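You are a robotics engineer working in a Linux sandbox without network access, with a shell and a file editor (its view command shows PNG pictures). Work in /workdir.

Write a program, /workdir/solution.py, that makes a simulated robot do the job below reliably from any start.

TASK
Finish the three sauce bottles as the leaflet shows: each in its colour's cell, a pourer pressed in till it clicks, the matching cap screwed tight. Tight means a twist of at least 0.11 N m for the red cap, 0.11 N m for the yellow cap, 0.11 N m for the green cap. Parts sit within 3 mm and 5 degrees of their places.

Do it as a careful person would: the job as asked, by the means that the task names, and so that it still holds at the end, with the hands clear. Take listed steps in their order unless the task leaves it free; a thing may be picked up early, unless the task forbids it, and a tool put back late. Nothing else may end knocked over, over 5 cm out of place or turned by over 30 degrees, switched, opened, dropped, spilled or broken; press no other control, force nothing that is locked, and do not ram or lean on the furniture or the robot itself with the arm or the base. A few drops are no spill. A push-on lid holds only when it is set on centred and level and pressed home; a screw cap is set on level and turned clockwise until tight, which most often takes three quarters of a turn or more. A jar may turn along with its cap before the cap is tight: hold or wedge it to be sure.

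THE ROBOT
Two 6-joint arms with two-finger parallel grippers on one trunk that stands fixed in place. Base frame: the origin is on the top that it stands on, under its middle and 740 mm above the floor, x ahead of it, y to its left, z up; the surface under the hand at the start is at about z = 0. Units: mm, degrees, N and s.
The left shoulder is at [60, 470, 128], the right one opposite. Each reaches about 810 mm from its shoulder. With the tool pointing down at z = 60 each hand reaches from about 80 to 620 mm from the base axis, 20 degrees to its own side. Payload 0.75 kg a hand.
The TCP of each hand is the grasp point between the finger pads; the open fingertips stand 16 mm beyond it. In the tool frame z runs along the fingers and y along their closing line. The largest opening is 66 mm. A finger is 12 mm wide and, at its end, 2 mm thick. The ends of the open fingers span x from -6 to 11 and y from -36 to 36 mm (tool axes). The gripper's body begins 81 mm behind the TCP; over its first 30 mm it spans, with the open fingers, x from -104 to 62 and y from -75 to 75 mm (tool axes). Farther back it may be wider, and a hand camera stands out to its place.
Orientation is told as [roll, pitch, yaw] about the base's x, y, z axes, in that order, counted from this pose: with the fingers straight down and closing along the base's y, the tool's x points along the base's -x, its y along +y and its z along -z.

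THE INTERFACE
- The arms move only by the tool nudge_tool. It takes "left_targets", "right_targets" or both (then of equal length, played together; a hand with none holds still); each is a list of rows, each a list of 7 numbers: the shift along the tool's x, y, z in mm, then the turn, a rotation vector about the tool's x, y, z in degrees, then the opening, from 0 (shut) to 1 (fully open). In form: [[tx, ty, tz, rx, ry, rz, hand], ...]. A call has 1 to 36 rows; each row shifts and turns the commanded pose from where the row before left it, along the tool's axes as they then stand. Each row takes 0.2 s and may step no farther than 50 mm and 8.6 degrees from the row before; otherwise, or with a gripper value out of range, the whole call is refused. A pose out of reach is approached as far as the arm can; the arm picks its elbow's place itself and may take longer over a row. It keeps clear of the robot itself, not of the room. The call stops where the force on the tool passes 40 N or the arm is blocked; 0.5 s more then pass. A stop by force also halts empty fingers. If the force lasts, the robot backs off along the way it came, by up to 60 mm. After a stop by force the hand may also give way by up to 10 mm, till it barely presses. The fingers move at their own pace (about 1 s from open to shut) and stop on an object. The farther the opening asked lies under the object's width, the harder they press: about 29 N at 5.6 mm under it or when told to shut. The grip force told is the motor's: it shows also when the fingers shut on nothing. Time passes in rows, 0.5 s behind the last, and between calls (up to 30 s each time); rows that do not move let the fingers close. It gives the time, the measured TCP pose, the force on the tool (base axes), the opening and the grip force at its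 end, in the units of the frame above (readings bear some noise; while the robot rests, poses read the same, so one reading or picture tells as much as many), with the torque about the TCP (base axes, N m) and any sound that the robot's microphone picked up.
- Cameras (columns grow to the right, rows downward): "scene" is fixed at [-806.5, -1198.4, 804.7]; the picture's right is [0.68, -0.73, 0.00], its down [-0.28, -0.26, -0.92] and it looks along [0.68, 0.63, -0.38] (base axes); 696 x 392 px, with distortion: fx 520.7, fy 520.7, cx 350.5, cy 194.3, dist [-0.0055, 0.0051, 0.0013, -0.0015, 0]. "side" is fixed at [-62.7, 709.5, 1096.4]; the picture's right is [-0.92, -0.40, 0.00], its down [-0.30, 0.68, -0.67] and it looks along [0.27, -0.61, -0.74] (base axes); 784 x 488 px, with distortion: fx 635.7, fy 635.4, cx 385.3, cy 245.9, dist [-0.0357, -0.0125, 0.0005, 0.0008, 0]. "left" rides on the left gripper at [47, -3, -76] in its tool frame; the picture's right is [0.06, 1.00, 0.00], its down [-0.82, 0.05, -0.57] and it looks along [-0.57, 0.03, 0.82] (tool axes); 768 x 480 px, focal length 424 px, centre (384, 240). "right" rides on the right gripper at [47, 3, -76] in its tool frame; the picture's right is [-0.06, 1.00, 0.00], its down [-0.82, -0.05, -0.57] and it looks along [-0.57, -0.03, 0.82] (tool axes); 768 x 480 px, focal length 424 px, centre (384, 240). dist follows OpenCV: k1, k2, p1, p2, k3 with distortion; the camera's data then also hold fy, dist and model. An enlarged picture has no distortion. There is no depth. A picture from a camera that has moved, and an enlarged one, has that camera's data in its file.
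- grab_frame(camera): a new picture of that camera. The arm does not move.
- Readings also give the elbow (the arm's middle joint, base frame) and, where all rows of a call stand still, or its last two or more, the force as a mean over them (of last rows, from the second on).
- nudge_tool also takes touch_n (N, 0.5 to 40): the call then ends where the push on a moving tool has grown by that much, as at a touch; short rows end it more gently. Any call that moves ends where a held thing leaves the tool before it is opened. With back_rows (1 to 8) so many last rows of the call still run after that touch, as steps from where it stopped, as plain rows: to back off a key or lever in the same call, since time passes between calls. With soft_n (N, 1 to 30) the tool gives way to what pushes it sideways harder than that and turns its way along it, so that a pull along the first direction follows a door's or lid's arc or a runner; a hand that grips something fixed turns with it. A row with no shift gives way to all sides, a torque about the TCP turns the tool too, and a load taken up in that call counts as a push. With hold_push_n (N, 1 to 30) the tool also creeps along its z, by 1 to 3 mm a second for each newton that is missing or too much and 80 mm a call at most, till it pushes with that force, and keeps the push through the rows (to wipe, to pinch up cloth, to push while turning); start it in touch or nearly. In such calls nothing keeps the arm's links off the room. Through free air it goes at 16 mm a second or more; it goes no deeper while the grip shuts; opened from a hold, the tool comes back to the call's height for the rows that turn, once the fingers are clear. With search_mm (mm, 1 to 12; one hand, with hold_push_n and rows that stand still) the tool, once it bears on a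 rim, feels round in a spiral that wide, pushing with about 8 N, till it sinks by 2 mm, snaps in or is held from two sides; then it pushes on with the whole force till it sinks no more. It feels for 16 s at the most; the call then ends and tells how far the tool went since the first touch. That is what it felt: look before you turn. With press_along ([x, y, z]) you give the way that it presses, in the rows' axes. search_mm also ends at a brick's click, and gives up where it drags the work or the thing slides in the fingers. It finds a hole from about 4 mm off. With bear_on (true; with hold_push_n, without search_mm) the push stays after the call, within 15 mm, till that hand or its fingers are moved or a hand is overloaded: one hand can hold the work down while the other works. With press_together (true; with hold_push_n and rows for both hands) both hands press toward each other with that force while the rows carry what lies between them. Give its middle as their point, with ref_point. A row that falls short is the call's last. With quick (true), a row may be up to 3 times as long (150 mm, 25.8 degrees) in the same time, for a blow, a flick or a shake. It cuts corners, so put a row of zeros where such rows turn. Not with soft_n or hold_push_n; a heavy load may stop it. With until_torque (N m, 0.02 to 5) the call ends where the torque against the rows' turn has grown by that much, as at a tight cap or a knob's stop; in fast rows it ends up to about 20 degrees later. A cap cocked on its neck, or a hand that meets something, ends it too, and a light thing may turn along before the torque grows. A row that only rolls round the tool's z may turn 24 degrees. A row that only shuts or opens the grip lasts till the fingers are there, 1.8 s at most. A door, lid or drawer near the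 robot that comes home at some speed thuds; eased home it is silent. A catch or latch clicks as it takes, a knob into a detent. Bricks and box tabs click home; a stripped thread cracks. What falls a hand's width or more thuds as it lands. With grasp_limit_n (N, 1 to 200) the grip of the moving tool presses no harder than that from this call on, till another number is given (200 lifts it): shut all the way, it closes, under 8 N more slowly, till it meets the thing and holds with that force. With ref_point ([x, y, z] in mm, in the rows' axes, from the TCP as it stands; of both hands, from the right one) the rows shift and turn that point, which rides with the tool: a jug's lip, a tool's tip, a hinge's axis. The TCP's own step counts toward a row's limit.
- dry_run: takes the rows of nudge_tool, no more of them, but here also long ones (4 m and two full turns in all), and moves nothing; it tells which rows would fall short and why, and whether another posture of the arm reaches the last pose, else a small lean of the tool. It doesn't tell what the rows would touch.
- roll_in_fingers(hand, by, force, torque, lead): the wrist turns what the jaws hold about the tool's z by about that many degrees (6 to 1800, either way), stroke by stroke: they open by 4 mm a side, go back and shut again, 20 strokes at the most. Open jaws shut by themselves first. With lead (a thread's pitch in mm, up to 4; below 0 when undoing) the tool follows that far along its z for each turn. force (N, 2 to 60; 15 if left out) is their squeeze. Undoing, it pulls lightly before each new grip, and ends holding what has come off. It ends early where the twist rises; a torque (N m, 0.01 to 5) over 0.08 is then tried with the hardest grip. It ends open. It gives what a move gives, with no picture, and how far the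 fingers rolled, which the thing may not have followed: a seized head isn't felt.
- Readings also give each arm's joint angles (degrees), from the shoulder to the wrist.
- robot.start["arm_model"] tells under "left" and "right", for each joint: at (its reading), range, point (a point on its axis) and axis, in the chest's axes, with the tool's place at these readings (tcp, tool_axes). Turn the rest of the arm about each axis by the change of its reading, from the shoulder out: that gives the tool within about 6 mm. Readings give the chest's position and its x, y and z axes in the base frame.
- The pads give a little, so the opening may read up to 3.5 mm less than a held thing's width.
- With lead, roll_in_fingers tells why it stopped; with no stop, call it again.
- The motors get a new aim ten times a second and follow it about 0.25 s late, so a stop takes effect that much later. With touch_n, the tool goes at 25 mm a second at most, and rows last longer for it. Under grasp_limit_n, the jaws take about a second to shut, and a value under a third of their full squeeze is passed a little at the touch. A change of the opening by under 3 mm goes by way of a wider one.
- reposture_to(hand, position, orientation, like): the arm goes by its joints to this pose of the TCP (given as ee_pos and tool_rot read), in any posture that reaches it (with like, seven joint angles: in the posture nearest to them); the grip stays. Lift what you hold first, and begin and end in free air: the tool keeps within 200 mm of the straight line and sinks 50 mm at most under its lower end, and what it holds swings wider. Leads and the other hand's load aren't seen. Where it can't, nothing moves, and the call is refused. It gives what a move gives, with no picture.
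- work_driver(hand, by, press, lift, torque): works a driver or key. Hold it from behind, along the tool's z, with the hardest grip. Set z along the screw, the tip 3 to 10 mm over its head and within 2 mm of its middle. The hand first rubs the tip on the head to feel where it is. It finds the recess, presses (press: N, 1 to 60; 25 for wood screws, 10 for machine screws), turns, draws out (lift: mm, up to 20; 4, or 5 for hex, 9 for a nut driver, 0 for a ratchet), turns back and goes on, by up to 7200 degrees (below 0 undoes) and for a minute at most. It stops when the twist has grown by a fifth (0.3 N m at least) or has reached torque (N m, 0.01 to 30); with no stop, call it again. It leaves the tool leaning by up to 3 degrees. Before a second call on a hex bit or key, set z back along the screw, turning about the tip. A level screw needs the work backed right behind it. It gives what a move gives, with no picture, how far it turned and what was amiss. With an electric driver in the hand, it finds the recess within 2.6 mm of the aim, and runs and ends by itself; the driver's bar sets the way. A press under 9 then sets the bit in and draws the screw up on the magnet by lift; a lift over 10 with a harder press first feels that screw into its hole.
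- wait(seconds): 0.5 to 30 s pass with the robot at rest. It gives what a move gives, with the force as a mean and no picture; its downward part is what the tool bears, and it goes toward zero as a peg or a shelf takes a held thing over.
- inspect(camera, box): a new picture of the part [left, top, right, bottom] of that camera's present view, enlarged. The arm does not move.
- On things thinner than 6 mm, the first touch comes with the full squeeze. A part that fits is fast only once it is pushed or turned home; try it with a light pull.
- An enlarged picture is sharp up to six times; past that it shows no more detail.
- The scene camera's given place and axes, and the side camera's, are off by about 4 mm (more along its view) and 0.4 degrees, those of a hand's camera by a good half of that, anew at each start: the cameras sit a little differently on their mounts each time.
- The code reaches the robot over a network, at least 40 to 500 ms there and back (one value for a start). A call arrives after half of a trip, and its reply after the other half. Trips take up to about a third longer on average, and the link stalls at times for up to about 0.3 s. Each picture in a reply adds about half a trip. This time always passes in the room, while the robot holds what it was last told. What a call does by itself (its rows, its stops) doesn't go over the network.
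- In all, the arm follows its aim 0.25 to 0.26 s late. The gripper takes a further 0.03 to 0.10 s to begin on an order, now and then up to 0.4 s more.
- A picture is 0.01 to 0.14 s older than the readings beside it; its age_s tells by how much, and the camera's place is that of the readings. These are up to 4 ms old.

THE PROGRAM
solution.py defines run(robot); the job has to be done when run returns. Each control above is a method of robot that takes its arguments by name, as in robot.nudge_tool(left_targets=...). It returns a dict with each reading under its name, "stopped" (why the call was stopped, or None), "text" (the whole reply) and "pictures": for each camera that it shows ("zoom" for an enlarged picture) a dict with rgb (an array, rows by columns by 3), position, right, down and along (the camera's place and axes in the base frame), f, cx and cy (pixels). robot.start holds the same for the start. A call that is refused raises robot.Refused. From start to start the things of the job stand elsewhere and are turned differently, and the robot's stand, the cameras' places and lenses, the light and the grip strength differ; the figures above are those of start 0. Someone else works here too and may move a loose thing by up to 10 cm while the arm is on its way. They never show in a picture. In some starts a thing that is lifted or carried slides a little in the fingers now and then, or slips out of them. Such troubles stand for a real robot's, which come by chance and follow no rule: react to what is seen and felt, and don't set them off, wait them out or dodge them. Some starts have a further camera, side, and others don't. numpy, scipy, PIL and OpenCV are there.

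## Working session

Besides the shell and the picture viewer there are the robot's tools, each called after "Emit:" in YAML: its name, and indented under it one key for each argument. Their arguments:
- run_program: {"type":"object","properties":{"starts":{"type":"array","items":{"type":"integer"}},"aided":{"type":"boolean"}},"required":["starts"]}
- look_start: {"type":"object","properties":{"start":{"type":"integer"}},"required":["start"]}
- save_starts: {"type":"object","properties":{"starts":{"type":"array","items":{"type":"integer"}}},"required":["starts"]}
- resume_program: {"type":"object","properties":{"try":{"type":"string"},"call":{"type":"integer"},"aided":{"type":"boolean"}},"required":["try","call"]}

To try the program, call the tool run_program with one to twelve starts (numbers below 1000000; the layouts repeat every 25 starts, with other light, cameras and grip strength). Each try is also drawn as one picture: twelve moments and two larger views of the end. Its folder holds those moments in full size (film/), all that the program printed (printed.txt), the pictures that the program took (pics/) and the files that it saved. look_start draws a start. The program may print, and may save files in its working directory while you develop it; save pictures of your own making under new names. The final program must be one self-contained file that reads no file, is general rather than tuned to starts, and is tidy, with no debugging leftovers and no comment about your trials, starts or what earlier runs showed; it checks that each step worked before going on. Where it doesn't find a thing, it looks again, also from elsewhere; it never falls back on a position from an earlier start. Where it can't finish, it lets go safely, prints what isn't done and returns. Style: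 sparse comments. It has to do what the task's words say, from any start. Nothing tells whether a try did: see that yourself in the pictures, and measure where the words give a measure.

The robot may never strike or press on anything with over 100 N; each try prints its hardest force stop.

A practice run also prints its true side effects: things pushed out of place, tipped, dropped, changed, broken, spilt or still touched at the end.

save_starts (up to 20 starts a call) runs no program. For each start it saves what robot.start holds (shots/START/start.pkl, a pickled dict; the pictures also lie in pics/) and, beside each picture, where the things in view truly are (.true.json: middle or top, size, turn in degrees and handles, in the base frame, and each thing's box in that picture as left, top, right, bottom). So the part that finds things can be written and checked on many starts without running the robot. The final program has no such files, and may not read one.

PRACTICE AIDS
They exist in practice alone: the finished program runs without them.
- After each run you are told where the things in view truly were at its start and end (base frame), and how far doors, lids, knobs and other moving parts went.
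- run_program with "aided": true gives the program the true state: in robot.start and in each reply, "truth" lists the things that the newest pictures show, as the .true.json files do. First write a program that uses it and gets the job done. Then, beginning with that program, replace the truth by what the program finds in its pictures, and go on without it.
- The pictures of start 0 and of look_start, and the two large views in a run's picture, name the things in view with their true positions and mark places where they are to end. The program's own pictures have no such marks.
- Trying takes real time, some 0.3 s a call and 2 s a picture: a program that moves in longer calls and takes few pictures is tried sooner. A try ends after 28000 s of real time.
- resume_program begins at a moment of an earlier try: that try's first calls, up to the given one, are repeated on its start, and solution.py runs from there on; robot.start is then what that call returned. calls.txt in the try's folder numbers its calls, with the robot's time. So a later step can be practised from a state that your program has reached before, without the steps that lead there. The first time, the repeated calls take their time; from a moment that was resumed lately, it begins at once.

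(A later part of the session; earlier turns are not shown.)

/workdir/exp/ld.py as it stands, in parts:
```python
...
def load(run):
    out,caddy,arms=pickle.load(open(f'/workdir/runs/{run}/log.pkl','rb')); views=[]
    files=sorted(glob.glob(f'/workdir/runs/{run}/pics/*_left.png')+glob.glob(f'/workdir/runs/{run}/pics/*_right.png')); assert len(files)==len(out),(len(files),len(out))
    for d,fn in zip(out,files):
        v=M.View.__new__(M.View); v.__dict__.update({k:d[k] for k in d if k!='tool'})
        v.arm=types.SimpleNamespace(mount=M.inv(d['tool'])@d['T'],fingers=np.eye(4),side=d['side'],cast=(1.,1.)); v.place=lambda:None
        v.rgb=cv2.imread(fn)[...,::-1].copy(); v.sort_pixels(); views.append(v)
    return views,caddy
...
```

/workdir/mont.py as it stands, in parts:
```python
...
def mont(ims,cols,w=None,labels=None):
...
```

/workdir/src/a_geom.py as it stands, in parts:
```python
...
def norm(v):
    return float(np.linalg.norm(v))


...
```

Emit:
run_program:
  starts: [112,113,114,115,116,117,118,119,120,121,122,123]

```text
start 112: the program ran to its end; ended at 1129 s after 523 calls; force stops 2, the hardest at 40 N; side effects: none; picture: runs/031_start112/film.png
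truly, at the start (base frame, mm): marble caddy middle [380.0, -111.0, 23.0], turned -76.0 degrees; red sauce bottle middle [220.0, 26.0, 56.0], turned -136.0 degrees; yellow sauce bottle middle [280.0, 117.0, 66.0], turned -87.0 degrees; green sauce bottle middle [227.0, 250.0, 56.0], turned -31.0 degrees; white pourer middle [163.0, -39.0, 12.0], turned 130.0 degrees; red cap middle [254.0, -397.0, 28.0], turned -90.0 degrees; white pourer middle [468.0, -388.0, 11.0], turned -2.0 degrees; yellow cap middle [422.0, -457.0, 18.0], turned 68.0 degrees; white pourer middle [196.0, -336.0, 12.0], turned -82.0 degrees; green cap middle [249.0, -239.0, 18.0], turned -118.0 degrees; red napkin middle [351.0, 459.0, 13.0]; cap board middle [340.0, -340.0, 10.0], turned -90.0 degrees; blue dish cloth middle [331.0, -622.0, 19.0]; bottle board middle [340.0, 160.0, 5.0], turned -90.0 degrees
truly, at the end (base frame, mm): marble caddy middle [381.0, -110.0, 23.0], turned -76.0 degrees; red sauce bottle middle [362.0, -37.0, 68.0], turned -167.0 degrees; yellow sauce bottle middle [380.0, -110.0, 68.0], turned -76.0 degrees; green sauce bottle middle [399.0, -184.0, 68.0], turned -77.0 degrees; white pourer middle [362.0, -37.0, 127.0], turned 113.0 degrees; red cap middle [362.0, -37.0, 126.0], turned 92.0 degrees; white pourer middle [399.0, -184.0, 127.0], turned 38.0 degrees; yellow cap middle [380.0, -110.0, 126.0], turned -104.0 degrees; white pourer middle [380.0, -110.0, 127.0], turned -80.0 degrees; green cap middle [399.0, -184.0, 126.0], turned -20.0 degrees; red napkin middle [351.0, 459.0, 13.0]; cap board middle [340.0, -340.0, 10.0], turned -90.0 degrees; blue dish cloth middle [331.0, -622.0, 19.0]; bottle board middle [340.0, 160.0, 5.0], turned -90.0 degrees
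All three bottles are finished.

start 113: the program ran to its end; ended at 1268 s after 661 calls; force stops 0; side effects: none; picture: runs/031_start113/film.png
truly, at the start (base frame, mm): marble caddy middle [257.0, 18.0, 23.0], turned -53.0 degrees; red sauce bottle middle [294.0, 299.0, 56.0], turned 111.0 degrees; yellow sauce bottle middle [550.0, 210.0, 21.0], turned -105.0 degrees; green sauce bottle middle [192.0, 271.0, 56.0], turned 61.0 degrees; white pourer middle [508.0, -305.0, 12.0], turned 139.0 degrees; red cap middle [419.0, -181.0, 15.0], turned 88.0 degrees; white pourer middle [206.0, -283.0, 12.0], turned -51.0 degrees; yellow cap middle [195.0, -198.0, 18.0], turned 133.0 degrees; white pourer middle [354.0, -164.0, 12.0], turned -4.0 degrees; green cap middle [194.0, -350.0, 18.0], turned 75.0 degrees; bottle board middle [339.0, 208.0, 5.0], turned -89.0 degrees; cap board middle [361.0, -290.0, 10.0], turned -96.0 degrees; pepper sauce leaflet middle [600.0, -62.0, 133.0], turned -92.0 degrees; blue dish cloth middle [331.0, -572.0, 19.0]
truly, at the end (base frame, mm): marble caddy middle [257.0, 18.0, 23.0], turned -53.0 degrees; red sauce bottle middle [212.0, 78.0, 68.0], turned 125.0 degrees; yellow sauce bottle middle [257.0, 18.0, 68.0], turned 125.0 degrees; green sauce bottle middle [304.0, -43.0, 68.0], turned 36.0 degrees; white pourer middle [304.0, -43.0, 127.0], turned 122.0 degrees; red cap middle [212.0, 78.0, 126.0], turned 15.0 degrees; white pourer middle [257.0, 18.0, 127.0], turned 92.0 degrees; yellow cap middle [257.0, 18.0, 126.0], turned -77.0 degrees; white pourer middle [212.0, 78.0, 127.0], turned 39.0 degrees; green cap middle [304.0, -43.0, 126.0], turned -102.0 degrees; red napkin middle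 [351.0, 510.0, 13.0]; blue dish cloth middle [331.0, -572.0, 19.0]; cap board middle [361.0, -290.0, 10.0], turned -96.0 degrees; bottle board middle [339.0, 208.0, 5.0], turned -89.0 degrees
cap of the red cell: it is not before the fingers
cap of the red cell: it is not where it was
cap of the red cell: no clear way
All three bottles are finished.

start 114: the program ran to its end; ended at 1235 s after 506 calls; force stops 0; side effects: none; picture: runs/031_start114/film.png
truly, at the start (base frame, mm): marble caddy middle [310.0, 20.0, 23.0], turned -90.0 degrees; red sauce bottle middle [345.0, 158.0, 54.0], turned -90.0 degrees; yellow sauce bottle middle [332.0, 397.0, 28.0], turned -180.0 degrees; green sauce bottle middle [421.0, 343.0, 56.0], turned -109.0 degrees; white pourer middle [431.0, 40.0, 12.0], turned -113.0 degrees; red cap middle [438.0, -364.0, 18.0], turned 10.0 degrees; white pourer middle [194.0, 35.0, 12.0], turned 3.0 degrees; yellow cap middle [438.0, -65.0, 18.0], turned -24.0 degrees; white pourer middle [383.0, 35.0, 12.0], turned 57.0 degrees; green cap middle [175.0, -248.0, 18.0], turned -144.0 degrees; cap board middle [342.0, -215.0, 10.0], turned -73.0 degrees; pepper sauce leaflet middle [591.0, 58.0, 133.0], turned -92.0 degrees; bottle board middle [340.0, 260.0, 5.0], turned -90.0 degrees
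truly, at the end (base frame, mm): marble caddy middle [310.0, 20.0, 23.0], turned -90.0 degrees; red sauce bottle middle [310.0, 96.0, 68.0], turned -91.0 degrees; yellow sauce bottle middle [310.0, 20.0, 68.0], turned 89.0 degrees; green sauce bottle middle [310.0, -56.0, 68.0], turned 178.0 degrees; white pourer middle [310.0, 96.0, 127.0], turned -122.0 degrees; red cap middle [310.0, 96.0, 126.0], turned -144.0 degrees; white pourer middle [310.0, 20.0, 127.0], turned 34.0 degrees; yellow cap middle [310.0, 20.0, 126.0], turned 4.0 degrees; white pourer middle [310.0, -56.0, 127.0], turned 156.0 degrees; green cap middle [310.0, -56.0, 126.0], turned 2.0 degrees; blue dish cloth middle [331.0, -522.0, 19.0]; red napkin middle [351.0, 559.0, 13.0]; bottle board middle [340.0, 260.0, 5.0], turned -90.0 degrees; cap board middle [342.0, -215.0, 10.0], turned -73.0 degrees
All three bottles are finished.

start 115: the program ran to its end; ended at 1008 s after 506 calls; force stops 0; side effects: none; picture: runs/031_start115/film.png
truly, at the start (base frame, mm): marble caddy middle [386.0, -144.0, 23.0], turned 77.0 degrees; red sauce bottle middle [317.0, -15.0, 21.0], turned -91.0 degrees; yellow sauce bottle middle [368.0, 188.0, 56.0], turned 90.0 degrees; green sauce bottle middle [245.0, 4.0, 56.0], turned 145.0 degrees; white pourer middle [272.0, -94.0, 12.0], turned 176.0 degrees; red cap middle [200.0, -473.0, 18.0], turned -149.0 degrees; white pourer middle [302.0, -320.0, 22.0], turned 2.0 degrees; yellow cap middle [206.0, -351.0, 18.0], turned -18.0 degrees; white pourer middle [391.0, -397.0, 22.0], turned 4.0 degrees; green cap middle [206.0, -203.0, 18.0], turned -105.0 degrees; bottle board middle [340.0, 110.0, 5.0], turned -90.0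 degrees; cap board middle [340.0, -390.0, 10.0], turned -90.0 degrees; pepper sauce leaflet middle [594.0, -143.0, 133.0], turned -91.0 degrees
truly, at the end (base frame, mm): marble caddy middle [386.0, -144.0, 23.0], turned 77.0 degrees; red sauce bottle middle [369.0, -218.0, 68.0], turned -15.0 degrees; yellow sauce bottle middle [387.0, -144.0, 68.0], turned -13.0 degrees; green sauce bottle middle [404.0, -70.0, 68.0], turned 166.0 degrees; white pourer middle [404.0, -70.0, 127.0], turned 166.0 degrees; red cap middle [369.0, -218.0, 126.0], turned 47.0 degrees; white pourer middle [387.0, -144.0, 127.0], turned 21.0 degrees; yellow cap middle [387.0, -144.0, 126.0], turned 173.0 degrees; white pourer middle [369.0, -218.0, 127.0], turned 26.0 degrees; green cap middle [404.0, -70.0, 126.0], turned 108.0 degrees; red napkin middle [351.0, 409.0, 13.0]; cap board middle [340.0, -390.0, 10.0], turned -90.0 degrees; blue dish cloth middle [331.0, -672.0, 19.0]; bottle board middle [340.0, 110.0, 5.0], turned -90.0 degrees
All three bottles are finished.

start 116: the program ran to its end; ended at 1197 s after 619 calls; force stops 0; side effects: none; picture: runs/031_start116/film.png
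truly, at the start (base frame, mm): marble caddy middle [236.0, 65.0, 23.0], turned 49.0 degrees; red sauce bottle middle [190.0, 257.0, 56.0], turned -70.0 degrees; yellow sauce bottle middle [427.0, 132.0, 56.0], turned -90.0 degrees; green sauce bottle middle [266.0, 353.0, 66.0], turned 136.0 degrees; white pourer middle [329.0, -217.0, 22.0], turned 84.0 degrees; red cap middle [379.0, -307.0, 18.0], turned 126.0 degrees; white pourer middle [180.0, -236.0, 12.0], turned -17.0 degrees; yellow cap middle [198.0, -101.0, 18.0], turned 92.0 degrees; white pourer middle [261.0, -245.0, 9.0], turned 81.0 degrees; green cap middle [256.0, -173.0, 28.0], turned -170.0 degrees; cap board middle [353.0, -175.0, 10.0], turned -102.0 degrees; pepper sauce leaflet middle [611.0, 59.0, 133.0], turned -91.0 degrees; blue dish cloth middle [331.0, -472.0, 19.0]; bottle board middle [336.0, 310.0, 5.0], turned -89.0 degrees
truly, at the end (base frame, mm): marble caddy middle [236.0, 65.0, 23.0], turned 49.0 degrees; red sauce bottle middle [186.0, 8.0, 68.0], turned -42.0 degrees; yellow sauce bottle middle [236.0, 65.0, 68.0], turned 138.0 degrees; green sauce bottle middle [286.0, 123.0, 68.0], turned 138.0 degrees; white pourer middle [286.0, 123.0, 127.0], turned 11.0 degrees; red cap middle [186.0, 8.0, 126.0], turned -31.0 degrees; white pourer middle [236.0, 65.0, 127.0], turned 7.0 degrees; yellow cap middle [236.0, 65.0, 126.0], turned -118.0 degrees; white pourer middle [186.0, 8.0, 127.0], turned 167.0 degrees; green cap middle [286.0, 123.0, 126.0], turned -20.0 degrees; blue dish cloth middle [331.0, -472.0, 19.0]; bottle board middle [336.0, 310.0, 5.0], turned -89.0 degrees; red napkin middle [351.0, 609.0, 13.0]; cap board middle [353.0, -175.0, 10.0], turned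 -102.0 degrees
pourer of the green cell: it is not before the fingers
pourer of the green cell: it is not where it was
All three bottles are finished.

start 117: the program ran to its end; ended at 943 s after 459 calls; force stops 0; side effects: none; picture: runs/031_start117/film.png
truly, at the start (base frame, mm): marble caddy middle [330.0, -69.0, 23.0], turned 21.0 degrees; red sauce bottle middle [186.0, 121.0, 56.0], turned 52.0 degrees; yellow sauce bottle middle [231.0, 295.0, 56.0], turned -89.0 degrees; green sauce bottle middle [335.0, 128.0, 56.0], turned 28.0 degrees; white pourer middle [307.0, -422.0, 12.0], turned 22.0 degrees; red cap middle [247.0, -390.0, 18.0], turned 63.0 degrees; white pourer middle [208.0, -268.0, 12.0], turned -32.0 degrees; yellow cap middle [323.0, -197.0, 18.0], turned 15.0 degrees; white pourer middle [390.0, -178.0, 12.0], turned -12.0 degrees; green cap middle [315.0, -351.0, 28.0], turned 16.0 degrees; cap board middle [337.0, -293.0, 10.0], turned -87.0 degrees; pepper sauce leaflet middle [584.0, -78.0, 133.0], turned -93.0 degrees; blue dish cloth middle [331.0, -572.0, 19.0]; bottle board middle [422.0, 269.0, 5.0], turned -74.0 degrees
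truly, at the end (base frame, mm): marble caddy middle [330.0, -68.0, 23.0], turned 21.0 degrees; red sauce bottle middle [259.0, -96.0, 68.0], turned 19.0 degrees; yellow sauce bottle middle [330.0, -68.0, 68.0], turned -71.0 degrees; green sauce bottle middle [401.0, -41.0, 68.0], turned 20.0 degrees; white pourer middle [259.0, -96.0, 127.0], turned 65.0 degrees; red cap middle [259.0, -96.0, 126.0], turned -173.0 degrees; white pourer middle [330.0, -68.0, 127.0], turned 6.0 degrees; yellow cap middle [330.0, -68.0, 126.0], turned -62.0 degrees; white pourer middle [401.0, -41.0, 127.0], turned -3.0 degrees; green cap middle [401.0, -41.0, 126.0], turned -162.0 degrees; red napkin middle [351.0, 510.0, 13.0]; blue dish cloth middle [331.0, -572.0, 19.0]; cap board middle [337.0, -293.0, 10.0], turned -87.0 degrees; bottle board middle [422.0, 269.0, 5.0], turned -74.0 degrees
All three bottles are finished.

start 118: the program ran to its end; ended at 1263 s after 576 calls; force stops 0; side effects: none; picture: runs/031_start118/film.png
truly, at the start (base frame, mm): marble caddy middle [379.0, 56.0, 23.0], turned 91.0 degrees; red sauce bottle middle [233.0, 62.0, 56.0], turned 34.0 degrees; yellow sauce bottle middle [372.0, 385.0, 21.0], turned -173.0 degrees; green sauce bottle middle [280.0, 299.0, 66.0], turned 67.0 degrees; white pourer middle [413.0, -240.0, 22.0], turned -46.0 degrees; red cap middle [211.0, -81.0, 18.0], turned -86.0 degrees; white pourer middle [303.0, 16.0, 12.0], turned -73.0 degrees; yellow cap middle [474.0, -268.0, 18.0], turned -28.0 degrees; white pourer middle [207.0, -320.0, 12.0], turned -139.0 degrees; green cap middle [428.0, -351.0, 18.0], turned 63.0 degrees; cap board middle [340.0, -240.0, 10.0], turned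 -90.0 degrees; bottle board middle [328.0, 264.0, 5.0], turned -95.0 degrees; pepper sauce leaflet middle [607.0, 24.0, 133.0], turned -87.0 degrees; blue dish cloth middle [331.0, -522.0, 19.0]
truly, at the end (base frame, mm): marble caddy middle [379.0, 56.0, 23.0], turned 91.0 degrees; red sauce bottle middle [380.0, -20.0, 68.0], turned 89.0 degrees; yellow sauce bottle middle [379.0, 55.0, 68.0], turned -179.0 degrees; green sauce bottle middle [377.0, 132.0, 68.0], turned 89.0 degrees; red cap middle [380.0, -20.0, 126.0], turned 52.0 degrees; white pourer middle [377.0, 132.0, 127.0], turned 75.0 degrees; yellow cap middle [379.0, 55.0, 126.0], turned -147.0 degrees; white pourer middle [380.0, -20.0, 127.0], turned 29.0 degrees; green cap middle [377.0, 132.0, 126.0], turned -111.0 degrees; blue dish cloth middle [331.0, -522.0, 19.0]; red napkin middle [351.0, 560.0, 13.0]; bottle board middle [328.0, 264.0, 5.0], turned -95.0 degrees; cap board middle [340.0, -240.0, 10.0], turned -90.0 degrees
cap of the red cell: it is not before the fingers
cap of the red cell: it is not where it was
All three bottles are finished.

start 119: the program ran to its end; ended at 1330 s after 585 calls; force stops 0; side effects: none; picture: runs/031_start119/film.png
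truly, at the start (base frame, mm): marble caddy middle [254.0, -42.0, 23.0], turned -15.0 degrees; red sauce bottle middle [183.0, 82.0, 56.0], turned -1.0 degrees; yellow sauce bottle middle [420.0, 37.0, 21.0], turned 169.0 degrees; green sauce bottle middle [343.0, 201.0, 66.0], turned 142.0 degrees; white pourer middle [171.0, -290.0, 12.0], turned 123.0 degrees; red cap middle [302.0, -226.0, 16.0], turned -3.0 degrees; white pourer middle [458.0, -415.0, 12.0], turned 13.0 degrees; yellow cap middle [428.0, -200.0, 18.0], turned 104.0 degrees; white pourer middle [482.0, -375.0, 12.0], turned 164.0 degrees; green cap middle [400.0, -146.0, 18.0], turned -101.0 degrees; bottle board middle [340.0, 160.0, 5.0], turned -90.0 degrees; cap board middle [340.0, -340.0, 10.0], turned -90.0 degrees; blue dish cloth middle [331.0, -622.0, 19.0]; pepper sauce leaflet middle [607.0, -113.0, 133.0], turned -90.0 degrees
truly, at the end (base frame, mm): marble caddy middle [254.0, -41.0, 23.0], turned -15.0 degrees; red sauce bottle middle [181.0, -22.0, 68.0], turned -15.0 degrees; yellow sauce bottle middle [255.0, -42.0, 68.0], turned 75.0 degrees; green sauce bottle middle [328.0, -61.0, 68.0], turned -107.0 degrees; white pourer middle [181.0, -22.0, 127.0], turned 130.0 degrees; red cap middle [181.0, -22.0, 126.0], turned 145.0 degrees; white pourer middle [328.0, -61.0, 127.0], turned 91.0 degrees; yellow cap middle [255.0, -42.0, 126.0], turned -80.0 degrees; white pourer middle [255.0, -42.0, 127.0], turned -136.0 degrees; green cap middle [328.0, -61.0, 126.0], turned -50.0 degrees; red napkin middle [351.0, 459.0, 13.0]; cap board middle [340.0, -340.0, 10.0], turned -90.0 degrees; blue dish cloth middle [331.0, -622.0, 19.0]; bottle board middle [340.0, 160.0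, 5.0], turned -90.0 degrees
cap of the green cell: it is not before the fingers
cap of the green cell: it is not where it was
All three bottles are finished.

start 120: the program ran to its end; ended at 975 s after 478 calls; force stops 0; side effects: none; picture: runs/031_start120/film.png
truly, at the start (base frame, mm): marble caddy middle [282.0, -74.0, 23.0], turned 92.0 degrees; red sauce bottle middle [401.0, 308.0, 56.0], turned 93.0 degrees; yellow sauce bottle middle [388.0, 112.0, 56.0], turned -79.0 degrees; green sauce bottle middle [183.0, 253.0, 56.0], turned 32.0 degrees; white pourer middle [174.0, -116.0, 12.0], turned 51.0 degrees; red cap middle [433.0, -25.0, 18.0], turned 154.0 degrees; white pourer middle [402.0, -396.0, 12.0], turned -45.0 degrees; yellow cap middle [302.0, -403.0, 18.0], turned -144.0 degrees; white pourer middle [294.0, -289.0, 22.0], turned 171.0 degrees; green cap middle [188.0, -18.0, 18.0], turned -61.0 degrees; cap board middle [340.0, -290.0, 10.0], turned -90.0 degrees; bottle board middle [348.0, 210.0, 5.0], turned -88.0 degrees; blue dish cloth middle [331.0, -572.0, 19.0]; pepper sauce leaflet middle [604.0, -38.0, 133.0], turned -93.0 degrees
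truly, at the end (base frame, mm): marble caddy middle [282.0, -73.0, 23.0], turned 92.0 degrees; red sauce bottle middle [285.0, -149.0, 68.0], turned 0.0 degrees; yellow sauce bottle middle [282.0, -74.0, 68.0], turned 92.0 degrees; green sauce bottle middle [279.0, 2.0, 68.0], turned 1.0 degrees; white pourer middle [279.0, 2.0, 127.0], turned -24.0 degrees; red cap middle [285.0, -149.0, 126.0], turned -44.0 degrees; white pourer middle [285.0, -149.0, 127.0], turned 0.0 degrees; yellow cap middle [282.0, -74.0, 126.0], turned 21.0 degrees; white pourer middle [282.0, -74.0, 127.0], turned -164.0 degrees; green cap middle [279.0, 2.0, 126.0], turned 11.0 degrees; red napkin middle [351.0, 510.0, 13.0]; blue dish cloth middle [331.0, -572.0, 19.0]; cap board middle [340.0, -290.0, 10.0], turned -90.0 degrees; bottle board middle [348.0, 210.0, 5.0], turned -88.0 degrees
All three bottles are finished.

start 121: the program ran to its end; ended at 1045 s after 511 calls; force stops 0; side effects: none; picture: runs/031_start121/film.png
truly, at the start (base frame, mm): marble caddy middle [328.0, -57.0, 23.0], turned -88.0 degrees; red sauce bottle middle [260.0, 201.0, 66.0], turned 9.0 degrees; yellow sauce bottle middle [390.0, 343.0, 21.0], turned 1.0 degrees; green sauce bottle middle [315.0, 292.0, 56.0], turned 160.0 degrees; white pourer middle [243.0, -107.0, 12.0], turned -82.0 degrees; red cap middle [207.0, -229.0, 18.0], turned -7.0 degrees; white pourer middle [392.0, -368.0, 12.0], turned 103.0 degrees; yellow cap middle [443.0, -412.0, 18.0], turned 89.0 degrees; white pourer middle [360.0, -264.0, 22.0], turned -15.0 degrees; green cap middle [177.0, -168.0, 18.0], turned -152.0 degrees; bottle board middle [338.0, 207.0, 5.0], turned -88.0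 degrees; cap board middle [338.0, -283.0, 10.0], turned -88.0 degrees; pepper sauce leaflet middle [590.0, 2.0, 133.0], turned -89.0 degrees
truly, at the end (base frame, mm): marble caddy middle [329.0, -56.0, 23.0], turned -88.0 degrees; red sauce bottle middle [326.0, 20.0, 68.0], turned 0.0 degrees; yellow sauce bottle middle [329.0, -56.0, 68.0], turned -88.0 degrees; green sauce bottle middle [331.0, -132.0, 68.0], turned 92.0 degrees; white pourer middle [326.0, 20.0, 127.0], turned -30.0 degrees; red cap middle [326.0, 20.0, 126.0], turned 89.0 degrees; white pourer middle [331.0, -132.0, 127.0], turned 50.0 degrees; yellow cap middle [329.0, -56.0, 126.0], turned -60.0 degrees; green cap middle [331.0, -132.0, 126.0], turned -10.0 degrees; blue dish cloth middle [331.0, -572.0, 19.0]; red napkin middle [351.0, 510.0, 13.0]; cap board middle [338.0, -283.0, 10.0], turned -88.0 degrees; bottle board middle [338.0, 207.0, 5.0], turned -88.0 degrees
All three bottles are finished.

start 122: the program ran to its end; ended at 1221 s after 571 calls; force stops 0; side effects: none; picture: runs/031_start122/film.png
truly, at the start (base frame, mm): marble caddy middle [317.0, 7.0, 23.0], turned -91.0 degrees; red sauce bottle middle [189.0, 111.0, 56.0], turned -32.0 degrees; yellow sauce bottle middle [312.0, 172.0, 56.0], turned 175.0 degrees; green sauce bottle middle [142.0, 310.0, 21.0], turned 41.0 degrees; white pourer middle [423.0, 75.0, 12.0], turned 52.0 degrees; red cap middle [200.0, -277.0, 18.0], turned -163.0 degrees; white pourer middle [401.0, -65.0, 12.0], turned 45.0 degrees; yellow cap middle [385.0, -354.0, 15.0], turned -5.0 degrees; white pourer middle [436.0, -126.0, 12.0], turned 68.0 degrees; green cap middle [225.0, -18.0, 18.0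], turned 27.0 degrees; cap board middle [340.0, -240.0, 10.0], turned -90.0 degrees; pepper sauce leaflet middle [569.0, -11.0, 133.0], turned -90.0 degrees; bottle board middle [342.0, 310.0, 5.0], turned -93.0 degrees
truly, at the end (base frame, mm): marble caddy middle [317.0, 7.0, 23.0], turned -91.0 degrees; red sauce bottle middle [319.0, 83.0, 68.0], turned -93.0 degrees; yellow sauce bottle middle [317.0, 7.0, 68.0], turned 176.0 degrees; green sauce bottle middle [315.0, -69.0, 68.0], turned 177.0 degrees; white pourer middle [319.0, 83.0, 127.0], turned 26.0 degrees; red cap middle [319.0, 83.0, 126.0], turned 40.0 degrees; white pourer middle [317.0, 7.0, 127.0], turned -49.0 degrees; yellow cap middle [317.0, 7.0, 126.0], turned 26.0 degrees; white pourer middle [315.0, -69.0, 127.0], turned -64.0 degrees; green cap middle [315.0, -69.0, 126.0], turned 75.0 degrees; blue dish cloth middle [331.0, -522.0, 19.0]; red napkin middle [351.0, 560.0, 13.0]; bottle board middle [342.0, 310.0, 5.0], turned -93.0 degrees; cap board middle [340.0, -240.0, 10.0], turned -90.0 degrees
bottle of the green cell: it is not before the fingers
All three bottles are finished.

start 123: the program ran to its end; ended at 1145 s after 512 calls; force stops 0; side effects: none; picture: runs/031_start123/film.png
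truly, at the start (base frame, mm): marble caddy middle [310.0, 20.0, 23.0], turned -90.0 degrees; red sauce bottle middle [413.0, 14.0, 56.0], turned 112.0 degrees; yellow sauce bottle middle [395.0, 349.0, 56.0], turned 140.0 degrees; green sauce bottle middle [412.0, 165.0, 56.0], turned -30.0 degrees; white pourer middle [196.0, 85.0, 12.0], turned 45.0 degrees; red cap middle [182.0, -69.0, 18.0], turned -102.0 degrees; white pourer middle [226.0, -26.0, 12.0], turned -94.0 degrees; yellow cap middle [256.0, -341.0, 18.0], turned 14.0 degrees; white pourer middle [396.0, -341.0, 9.0], turned 58.0 degrees; green cap middle [298.0, -231.0, 28.0], turned 116.0 degrees; bottle board middle [340.0, 260.0, 5.0], turned -90.0 degrees; cap board middle [339.0, -222.0, 10.0], turned -94.0 degrees; pepper sauce leaflet middle [605.0, 2.0, 133.0], turned -88.0 degrees; red napkin middle [351.0, 559.0, 13.0]
truly, at the end (base frame, mm): marble caddy middle [310.0, 20.0, 23.0], turned -90.0 degrees; red sauce bottle middle [310.0, 96.0, 68.0], turned 89.0 degrees; yellow sauce bottle middle [310.0, 20.0, 68.0], turned 89.0 degrees; green sauce bottle middle [310.0, -56.0, 68.0], turned 88.0 degrees; white pourer middle [310.0, 96.0, 127.0], turned 111.0 degrees; red cap middle [310.0, 96.0, 126.0], turned 76.0 degrees; white pourer middle [310.0, 20.0, 127.0], turned 92.0 degrees; yellow cap middle [310.0, 20.0, 126.0], turned -168.0 degrees; white pourer middle [310.0, -56.0, 127.0], turned -117.0 degrees; green cap middle [310.0, -56.0, 126.0], turned -78.0 degrees; blue dish cloth middle [331.0, -522.0, 19.0]; red napkin middle [351.0, 559.0, 13.0]; bottle board middle [340.0, 260.0, 5.0], turned -90.0 degrees; cap board middle [339.0, -222.0, 10.0], turned -94.0 degrees
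All three bottles are finished.
```

```bash
cd /workdir; ls runs/031_start118 runs/031_start118/film; cat runs/031_start112/printed.txt; grep -n -i -B3 -A3 "stop" runs/031_start112/calls.txt | cut -c1-220 | head -60; head -5 runs/031_start112/calls.txt | cut -c1-200
```

```text
runs/031_start118:
calls.txt
film
film.png
pics
printed.txt
solution.py

runs/031_start118/film:
00_0s.png
01_43s.png
02_83s.png
03_141s.png
04_200s.png
05_291s.png
06_406s.png
07_566s.png
08_788s.png
09_924s.png
10_1084s.png
11_1263s.png
All three bottles are finished.
1 1.6 s nudge_tool
2 3.1 s nudge_tool
3 3.4 s grab_frame
4 8.6 s nudge_tool
5 8.8 s grab_frame
```

View /workdir/runs/031_start118/film.png

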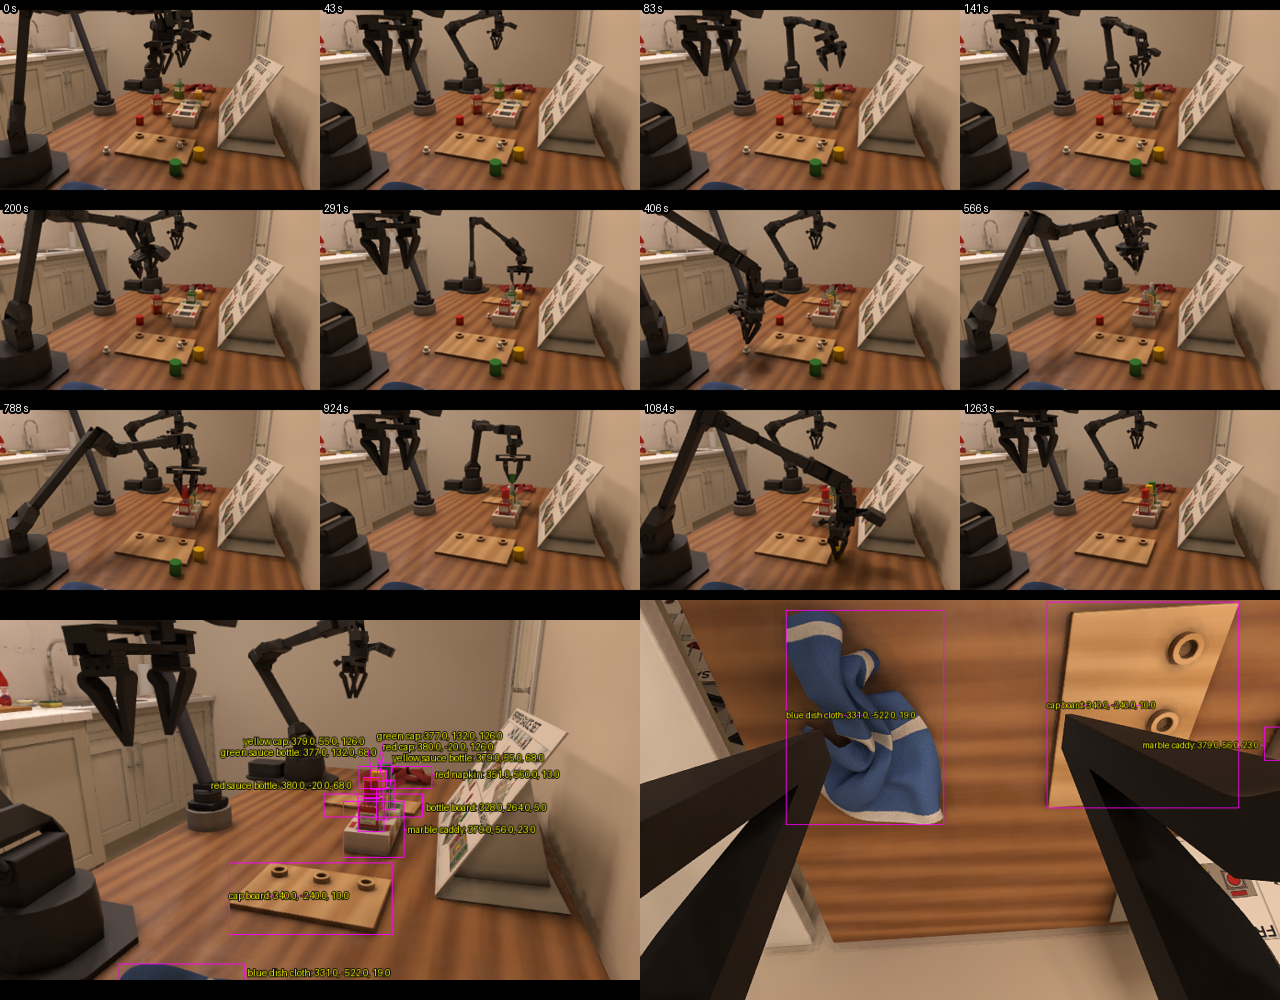

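View /workdir/runs/031_start121/film.png

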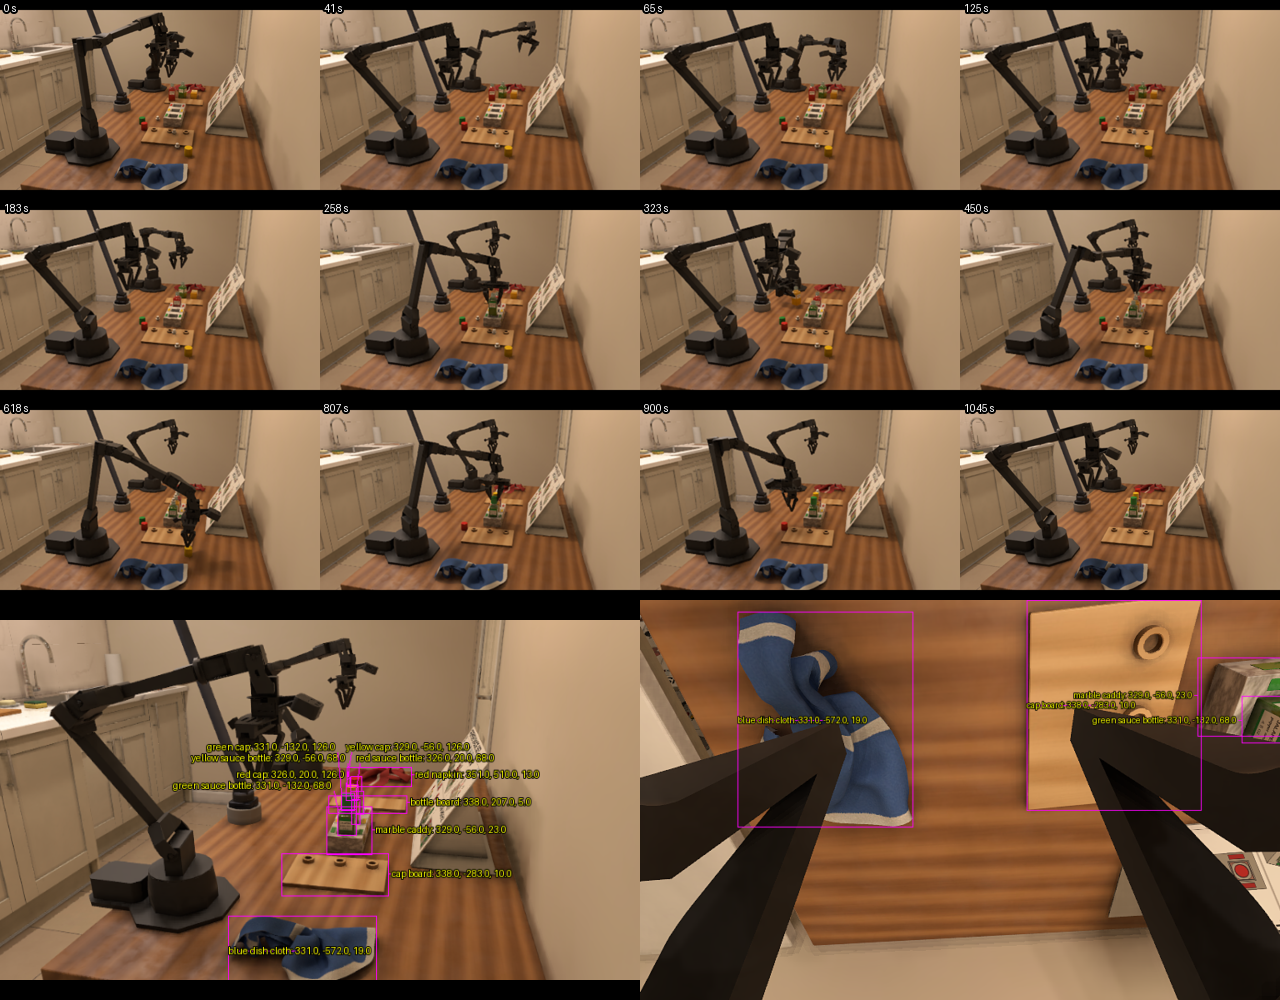

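```bash
cd /workdir; cmp solution.py v/final_031.py && echo same; for s in 118 121; do ls runs/031_start$s/pics | wc -l; ls runs/031_start$s/pics | head -4; grep -n "roll_in" runs/031_start$s/calls.txt | tr '\n' ';'; echo; done; awk '{print $4,$5,$6,$7,$8}' runs/031_start112/calls.txt | sort | uniq -c; cat mont.py
```

```text
same
334
000_left.json
000_left.png
000_right.json
000_right.png

302
000_left.json
000_left.png
000_right.json
000_right.png

    148 grab_frame    
    375 nudge_tool    
import cv2,numpy as np,sys
def mont(ims,cols,w=None,labels=None):
    w=w or max(i.shape[1] for i in ims)
    ims=[cv2.resize(i,(w,int(i.shape[0]*w/i.shape[1])),interpolation=cv2.INTER_AREA if i.shape[1]>w else cv2.INTER_CUBIC) for i in ims]
    h=max(i.shape[0] for i in ims)
    rows=(len(ims)+cols-1)//cols
    out=np.zeros((rows*h,cols*w,3),np.uint8)
    for k,i in enumerate(ims):
        r,c=divmod(k,cols); out[r*h:r*h+i.shape[0],c*w:(c+1)*w]=i
        if labels: cv2.putText(out,str(labels[k]),(c*w+4,r*h+16),0,0.55,(0,255,255),2)
    return out
if __name__=='__main__':
    o,cols,w=sys.argv[1],int(sys.argv[2]),int(sys.argv[3])
    fs=sys.argv[4:]
    cv2.imwrite(o,mont([cv2.imread(f) for f in fs],cols,w,[f[-26:-4] for f in fs]))
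```

```bash
cd /workdir && cat src/j_job.py
```

```text
# ---------------------------------------------------------------- the job

LEAD, TIGHT = 3.3, .16


class Job(Rig):
    """Fits the parts one by one."""

    def take(self, arm, part, hold, tool, views):
        """Closes the fingers on a part, after a last look from just before it."""
        shape, way = part.shape, tool[:3, 2]
        qs = [arm.reach(drawn_back(tool, shape, hold.T) @ pose(-UP * back)) for back in (12, 6, 0)]
        self.go(arm, next((q for q in qs if q is not None), None), grip=hold.opening)
        views = views + [self.look(arm)]
        if part.seat is None:
            for view in views:
                view.place()
            fit = fit_part(views, part, part.T, (2, 2, 2, 3, 3, 3), (3, 2, 1, 1))
            if not fit or fit['last'] < .25:
                raise Trouble('it is not before the fingers')
            part.loose = levelled(fit['T'])
        tool = aligned(tool, hold.T, levelled(part.T), shape)
        arm.settle(drawn_back(tool, shape, hold.T), .5 + shape.width / 50, 3, way)
        arm.line(tool, 5)
        if 2.5 < gap(arm.tool, tool)[:3] @ way < 12:
            arm.line(tool @ pose(-UP * 1.5), 3)
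        miss = gap(arm.tool, tool)[:3]
        if 4 < norm(miss) < 12 and miss @ way < 4 or shape is POURER and miss[2] > 1.5:  # not down on its flange
            arm.line(tool, 3)
        if norm(gap(arm.tool, tool)[:3]) > 4.5:
            raise Trouble('the fingers did not get round it')
        reached = inv(arm.tool) @ tool
        arm.send([], grip=0, rest=3)
        if not shape.width - 4 < arm.opening < 1.025 * hold.width + 1.2:
            raise Trouble('the fingers did not close on it as they should')
        arm.held, arm.hold, arm.width = part, shifted(hold.T, reached[:3, 3] * [1, 0, 1]), hold.width

    def lift(self, arm):
        """Raises the held part clear of where it stands; gives a picture of it."""
        part = arm.held
        part.seat, part.loose, part.fast, part.fastenings = None, part.T, False, 0
        sunk = part.shape.level + part.shape.entry - part.T[2, 3]
        arm.line(shifted(arm.tool, UP * (sunk + 12 if 0 < sunk < part.shape.entry + 5 else 30)), 5)
        return self.look(arm)

    def let_go(self, arm):
        """Opens the fingers and draws them back."""
        shape, hold = arm.held.shape, arm.hold
        arm.relax()
        arm.held = None
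        arm.send([], grip=arm.opening + shape.opening - shape.width, rest=2)
        arm.line(drawn_back(arm.tool, shape, hold), 6)

    def set_down(self, arm, plan):
        """Sets the held part where it is best taken anew, or else where it came from."""
        part = arm.held
        tool = plan.to_table(arm, Hold(arm.hold, 0, arm.width, arm.width + part.shape.opening - part.shape.width, 0))[1]
        tool = aligned(arm.tool, arm.hold, part.loose, part.shape) if tool is None else tool
        T = tool @ arm.hold
        self.go(arm, arm.reach(shifted(tool, UP * 30)))
        self.look(arm)
        tool = aligned(tool, arm.hold, T, part.shape)
        arm.line(shifted(tool, UP * 6), 6)
        arm.line(shifted(tool, -UP * 2.5), 1.5, rest=1)
        T = arm.tool @ arm.hold
        part.loose = standing(T) if T[2, 2] > .7 else T
        self.let_go(arm)

    def sight_place(self, part, view):
        """Where the held part must go, by a picture; None if that does not show."""
        place = self.caddy_in(view) @ part.home
        if part.shape is BOTTLE:
            return None if view.over_caddy is None else place
        below = part.beneath[-1].shape
        fit = find_top([view], below, shifted(place, UP * (below.level - part.shape.level)))
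        seen = shifted(fit['T'], UP * (part.shape.level - below.level))
        return seen if fit['share'] > (.65 if below is BOTTLE else .9) and norm(gap(place, seen)[:3]) < 4 else None

    def line_up(self, arm, tool):
        """Brings the held part to just over its place; gives the tool's pose for when it is home."""
        part, view, place = arm.held, self.look(arm), None
        shape, home = part.shape, self.room.caddy @ part.home
        if shape is BOTTLE:
            signs = apply(self.room.caddy, CADDY_SPOTS[EDGE_CLASS != PALE])
        else:
            signs = apply(home, lathe((8, 6), (16, 6), (24, 6))) + UP * 20 * (shape is CAP)
        for height in (60, 25, 95):
            self.go(arm, self.vantage(arm, view, shifted(tool, UP * (shape.entry + height)), signs))
            view = self.look(arm)
            seen = self.sight_place(part, view)
            place = place if seen is None else seen
            if place is not None and height == 25:
                break
        if place is None and shape is BOTTLE:  # glare can wash out the caddy's marks from right above
            place = self.room.caddy @ part.home
        if place is None or norm(gap(home, place)[:3]) > 15:
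            raise Trouble('its place is not where it was')
        self.go(arm, arm.reach(shifted(tool, UP * (shape.entry + 15))))
        for _ in range(3):
            hold = arm.hold
            if shape is CAP and (angle(hold[:3, 2], -UP) > 6 or norm(hold[:2, 3]) > 3):
                raise Trouble('it sits askew in the fingers')
            tool = aligned(tool, pose(hold[:3, 3], DOWN) if shape is CAP else hold, place, shape)
            arm.settle(shifted(tool, UP * shape.entry), .6)
            self.look(arm)
            slide = (tool @ arm.hold - tool @ hold)[:3, 3]
            if part.fast or norm(slide[:2]) < 1:
                return shifted(tool, -UP * slide[2])
        raise Trouble('it keeps sliding in the fingers')

    def lower(self, arm, tool, height, step=2.):
        """Lowers the tool to a height over a pose; tells by how much it stays above that pose."""
        arm.line(shifted(tool, UP * height), step, rest=1)
        return apply(arm.tool, arm.tip)[2] - apply(tool, arm.tip)[2]

    def sinks(self, arm, tool, aim, low, high):
        """Whether the tool, lowered to aim over a pose, comes to rest between low and high."""
        height = self.lower(arm, tool, aim)
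        if height > high:
            height = self.lower(arm, tool, max(aim, height - 9))
        return low < height <= high

    def enter(self, arm, tool):
        """Gets the held part over the rim of its place."""
        shape = arm.held.shape
        stages = {BOTTLE: [(24, -9, 29), (16, -9, 21)], POURER: [(3, -9, 6.5)], CAP: [(1, 3.5, 12)]}[shape]
        for _ in range(2):
            tool = self.line_up(arm, tool)
            if all(self.sinks(arm, tool, *stage) for stage in stages):
                return tool
            arm.relax()
            arm.line(shifted(tool, UP * (shape.entry + 15)), 5)
        raise Trouble('it does not go in')

    def press(self, arm):
        """Pushes the held pourer down till it clicks, or else much harder than that takes."""
        part, light = arm.held, arm.force[2]
        for _ in range(16):
            if part.fast or arm.force[2] - light > 28:
                break
            if arm.send([shifted(arm.command, -UP * 2.5)], rest=1)['stopped']:
                break
        part.strained = not part.fast

    def stroke(self, arm):
        """The angles between which the wrist is free to roll."""
        rolls = np.arange(-165, 166, 10.)
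        free = self.room.clearance(arm, [np.r_[arm.q[:5], roll] for roll in rolls], CAP.opening, arm.held.beneath)
        runs = ndimage.label(free > min(7, free.max() - 1))[0]
        return rolls[runs == runs[np.argmin(abs(rolls - arm.q[5]) + 999 * (runs == 0))]][[0, -1]]

    def regrip(self, arm, roll, point):
        """Takes the cap anew at a point, with the wrist at that angle; gives the twist felt on the way there."""
        arm.relax(4)
        arm.send([], grip=CAP.opening - 5, rest=2)
        arm.roll(roll - arm.q[5], 8)
        twist = arm.twist
        arm.keep_to(point, 3)
        arm.send([], grip=0, rest=3)
        return twist

    def tighten(self, arm, idle):
        """Turns on by small steps; tells whether the cap holds against a twist well over the idle one."""
        twists = []
        for _ in range(12):
            arm.roll(1.5, 1, rest=1)
            twists.append(arm.twist - idle)
            if len(twists) > 1 and np.mean(twists[-2:]) > TIGHT + .08:
                return True
            if len(twists) > 3 and np.mean(twists[-2:]) < .05:
                return False
        return np.mean(twists[-5:]) > TIGHT

    def screw(self, arm):
        """Turns the held cap down, stroke by stroke, till it is tight."""
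        (low, high), idle, turned, point = self.stroke(arm), [], 0, arm.told[:3, 3].copy()
        while turned < 1500:
            if arm.q[5] > high - 35:
                idle.append(-self.regrip(arm, low, point))
            else:
                arm.keep_to(point, 1)
            before, usual = arm.q[5], np.median(idle or [.1])
            stopped = arm.roll(min(high - 20 - before, 100), 5, LEAD, until_torque=.1)['stopped']
            turned += max(arm.q[5] - before, 10)
            point[2] = min(point[2] - LEAD * (arm.q[5] - before) / 360, arm.told[2, 3])
            if not stopped and arm.twist < usual + .08:
                idle.append(arm.twist)
            elif self.tighten(arm, usual):
                return True
        return False

    def unscrew(self, arm):
        """Turns the held cap back till it is off its thread."""
        low, high = self.stroke(arm)
        for _ in range(int(np.ceil(900 / max(high - low, 90)))):
            self.regrip(arm, high, arm.told[:3, 3])
            arm.roll(low - arm.q[5], 5, LEAD)

    def fasten(self, arm, tool):
        """Takes the held part home from within the rim, and lets go."""
        part = arm.held
        part.seat, part.fastenings = part.home, part.fastenings + 1
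        if part.shape is BOTTLE:
            self.lower(arm, tool, -2, 3)
        elif part.shape is POURER:
            self.press(arm)
        else:
            part.fast = self.screw(arm)
        self.let_go(arm)
        self.calibration.new_place(self.room.caddy, 1.5)

    def advance(self, part):
        """One grasp: fits a part, or brings it to where the next grasp can."""
        if part.T is None:
            self.find_again(part)
        if part.fitted:
            part.done = True
            return
        arm = Plan(self.arms, part).choose()[0] or self.arms[int(part.centre[1] < 0)]
        views = self.examine(arm, part) if part.seat is None else []
        plan = Plan(self.arms, part)
        taker, hold, tool = plan.choose(arm)
        if taker is None:
            raise Trouble('no way to take it')
        if taker is not arm:
            return
        part.misses.append((arm, tool))
        self.take(arm, part, hold, tool, views)
        part.misses.pop()
        cocked = part.shape is CAP and part.seat is not None and (part.fastenings > 1 or not part.upright)
        if cocked:
            self.unscrew(arm)
        if cocked or part.seat is None or part.shape is BOTTLE:
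            self.lift(arm)
            tool = plan.to_place(arm, hold._replace(T=arm.hold))[1]
            if tool is None:
                self.set_down(arm, plan)
                return
            tool = self.enter(arm, tool)
        self.fasten(arm, tool)
        if not self.find_seat(arm, part):
            part.lose(part.centre)
            raise Trouble('it is not in its place')
        if part.strained and part.seat[2, 3] < part.shape.level + 1.2:  # a click between two calls is not heard
            part.fast = True
        part.done = part.fitted
        if not part.done:
            raise Trouble('it is not home')

    def free_hands(self, part):
        """After a trouble, lets go of the part where that is safe, and backs off."""
        for arm in [arm for arm in self.arms if arm not in self.parked]:
            arm.relax()
            if not arm.held:
                arm.send([], grip=max(arm.opening + 8, part.shape.opening), rest=2)
                arm.line(arm.tool @ pose(-UP * 40), 6)
            elif part.seat is not None:
                self.let_go(arm)
            else:
                arm.line(shifted(arm.tool, UP * 40), 5)
                self.set_down(arm, Plan(self.arms, part))

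    def put_down_here(self, arm):
        """The last resort: lowers the held part onto whatever is under it."""
        part = arm.held
        points = apply(arm.tool @ arm.hold, part.shape.points)
        drops = np.arange(0, points[:, 2].min())
        free = self.room.distance(points - UP * drops[:, None, None], [part]).min(1) > 1
        arm.line(shifted(arm.tool, -UP * np.cumprod(free).sum()), 4)
        part.lose(arm.tool[:3, 3])
        self.let_go(arm)

    def attempt(self, what, step, *arguments):
        try:
            step(*arguments)
            return True
        except (Trouble, self.robot.Refused) as trouble:
            print(f'{what}: {trouble}')
            return False

    def finish(self, part):
        """One round of attempts at a part."""
        self.part, part.rounds, troubles = part, part.rounds + 1, 0
        if part.rounds > 1 and part.loose is not None and part.seat is None:
            self.attempt('survey', self.survey)
        for _ in range(8):
            if not self.attempt(part, self.advance, part):
                troubles += 1
                any(self.attempt(part, self.free_hands, part) for _ in range(3))
                for arm in [arm for arm in self.arms if arm.held]:
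                    self.attempt(part, self.put_down_here, arm)
            if part.done or troubles == 3:
                return

    def next_part(self):
        """Bottles go first, then pourers, then caps, each time the easiest; what keeps failing waits till the end."""
        def urgency(part):
            return part.rounds > 1, ORDER.index(part.shape), part.rounds

        parts = [part for part in self.room.parts
                 if not part.done and part.rounds < 3 and len(part.beneath) == ORDER.index(part.shape)]
        parts = [part for part in parts if urgency(part) == min(map(urgency, parts))]
        return min(parts, key=lambda part: np.inf if part.T is None else Plan(self.arms, part).prospect(part.T),
                   default=None)

    def work(self):
        if any(self.attempt('survey', self.survey) for _ in range(3)):
            while not any(arm.held for arm in self.arms) and (part := self.next_part()):
                self.finish(part)
        for arm in self.arms:
            self.attempt('parking', self.park, arm)
        left = [str(part) for part in self.room.parts if not part.done]
        print('Not done: ' + ', '.join(left) if left else 'All three bottles are finished.')


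def run(robot):
    Job(robot).work()
```

```bash
cd /workdir && python3 - <<'E'
import json,glob,numpy as np,cv2
from mont import mont
ims=[];lab=[]
for s,P in ((118,(379,55,130)),(121,(329,-56,130))):
    fs=sorted(glob.glob(f'runs/031_start{s}/pics/*.json'))
    rows=[]
    for f in fs:
        d=json.load(open(f))
        if 'scene' in f or 'side' in f: continue
        c=d.get('camera',d)
        pos=np.array(d['position']);R=np.array([d['right'],d['down'],d['along']])
        v=R@(np.array(P)-pos)
        if v[2]<20: continue
        u=d['f']*v[:2]/v[2]+[d['cx'],d['cy']]
        if np.linalg.norm(v)<260 and 60<u[0]<700 and 60<u[1]<420: rows.append((f,u,np.linalg.norm(v)))
    print(s,[(r[0].split('/')[-1][:-5],int(r[2])) for r in rows])
    sel=[rows[int(i)] for i in np.linspace(0,len(rows)-1,18)]
    for f,u,dist in sel:
        im=cv2.imread(f[:-5]+'.png'); h=int(np.clip(424*45/dist,50,150))
        im=cv2.copyMakeBorder(im,200,200,200,200,0)
        x,y=(u+200).astype(int)
        ims.append(im[y-h:y+h,x-h:x+h]); lab.append(f'{s} '+f.split('/')[-1][:-5])
cv2.imwrite('v/yellow.png',mont(ims,9,170,lab))
E
```

```text
118 [('000_left', 199), ('051_left', 217), ('053_left', 195), ('056_left', 250), ('058_left', 170), ('062_right', 210), ('065_right', 194), ('067_right', 245), ('070_right', 180), ('091_left', 147), ('093_left', 118), ('111_left', 190), ('116_left', 238), ('127_right', 220), ('136_right', 207), ('138_right', 196), ('142_right', 142), ('151_right', 217), ('154_right', 226), ('200_left', 177), ('205_left', 78), ('214_left', 182), ('216_left', 182), ('219_left', 178), ('255_right', 210), ('257_right', 218), ('265_left', 220), ('267_left', 161), ('281_left', 202), ('283_left', 154), ('289_left', 149), ('297_left', 208), ('323_right', 182), ('325_right',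 146), ('330_right', 111), ('342_right', 182), ('345_right', 181), ('347_right', 181), ('441_right', 223), ('443_right', 224), ('533_left', 211), ('581_left', 181), ('583_left', 149), ('589_left', 117), ('627_left', 189), ('629_left', 186), ('631_left', 183)]
121 [('000_left', 202), ('019_right', 254), ('050_left', 240), ('052_left', 175), ('055_left', 220), ('057_left', 165), ('060_left', 248), ('064_right', 247), ('066_right', 176), ('069_right', 255), ('071_right', 168), ('092_left', 200), ('108_left', 226), ('158_right', 204), ('160_right', 190), ('174_right', 231), ('176_right', 160), ('178_right', 206), ('221_right', 157), ('223_right', 179), ('230_right', 83), ('238_right', 185), ('241_right', 183), ('243_right', 187), ('262_right', 167), ('264_right', 149), ('273_right', 117), ('279_right', 180), ('281_right', 189), ('284_right', 180), ('288_right', 241), ('302_right', 193), ('310_right', 145), ('318_right', 180), ('322_right', 210), ('341_right', 194), ('343_right', 165), ('348_right', 158), ('357_right', 223), ('361_right', 171), ('380_right', 179), ('382_right', 161), ('386_right', 120), ('423_right', 188), ('425_right', 187), ('427_right', 192), ('451_right', 138), ('490_right', 233), ('492_right', 178), ('494_right', 195), ('559_right', 185), ('561_right', 216), ('563_right', 180)]
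```

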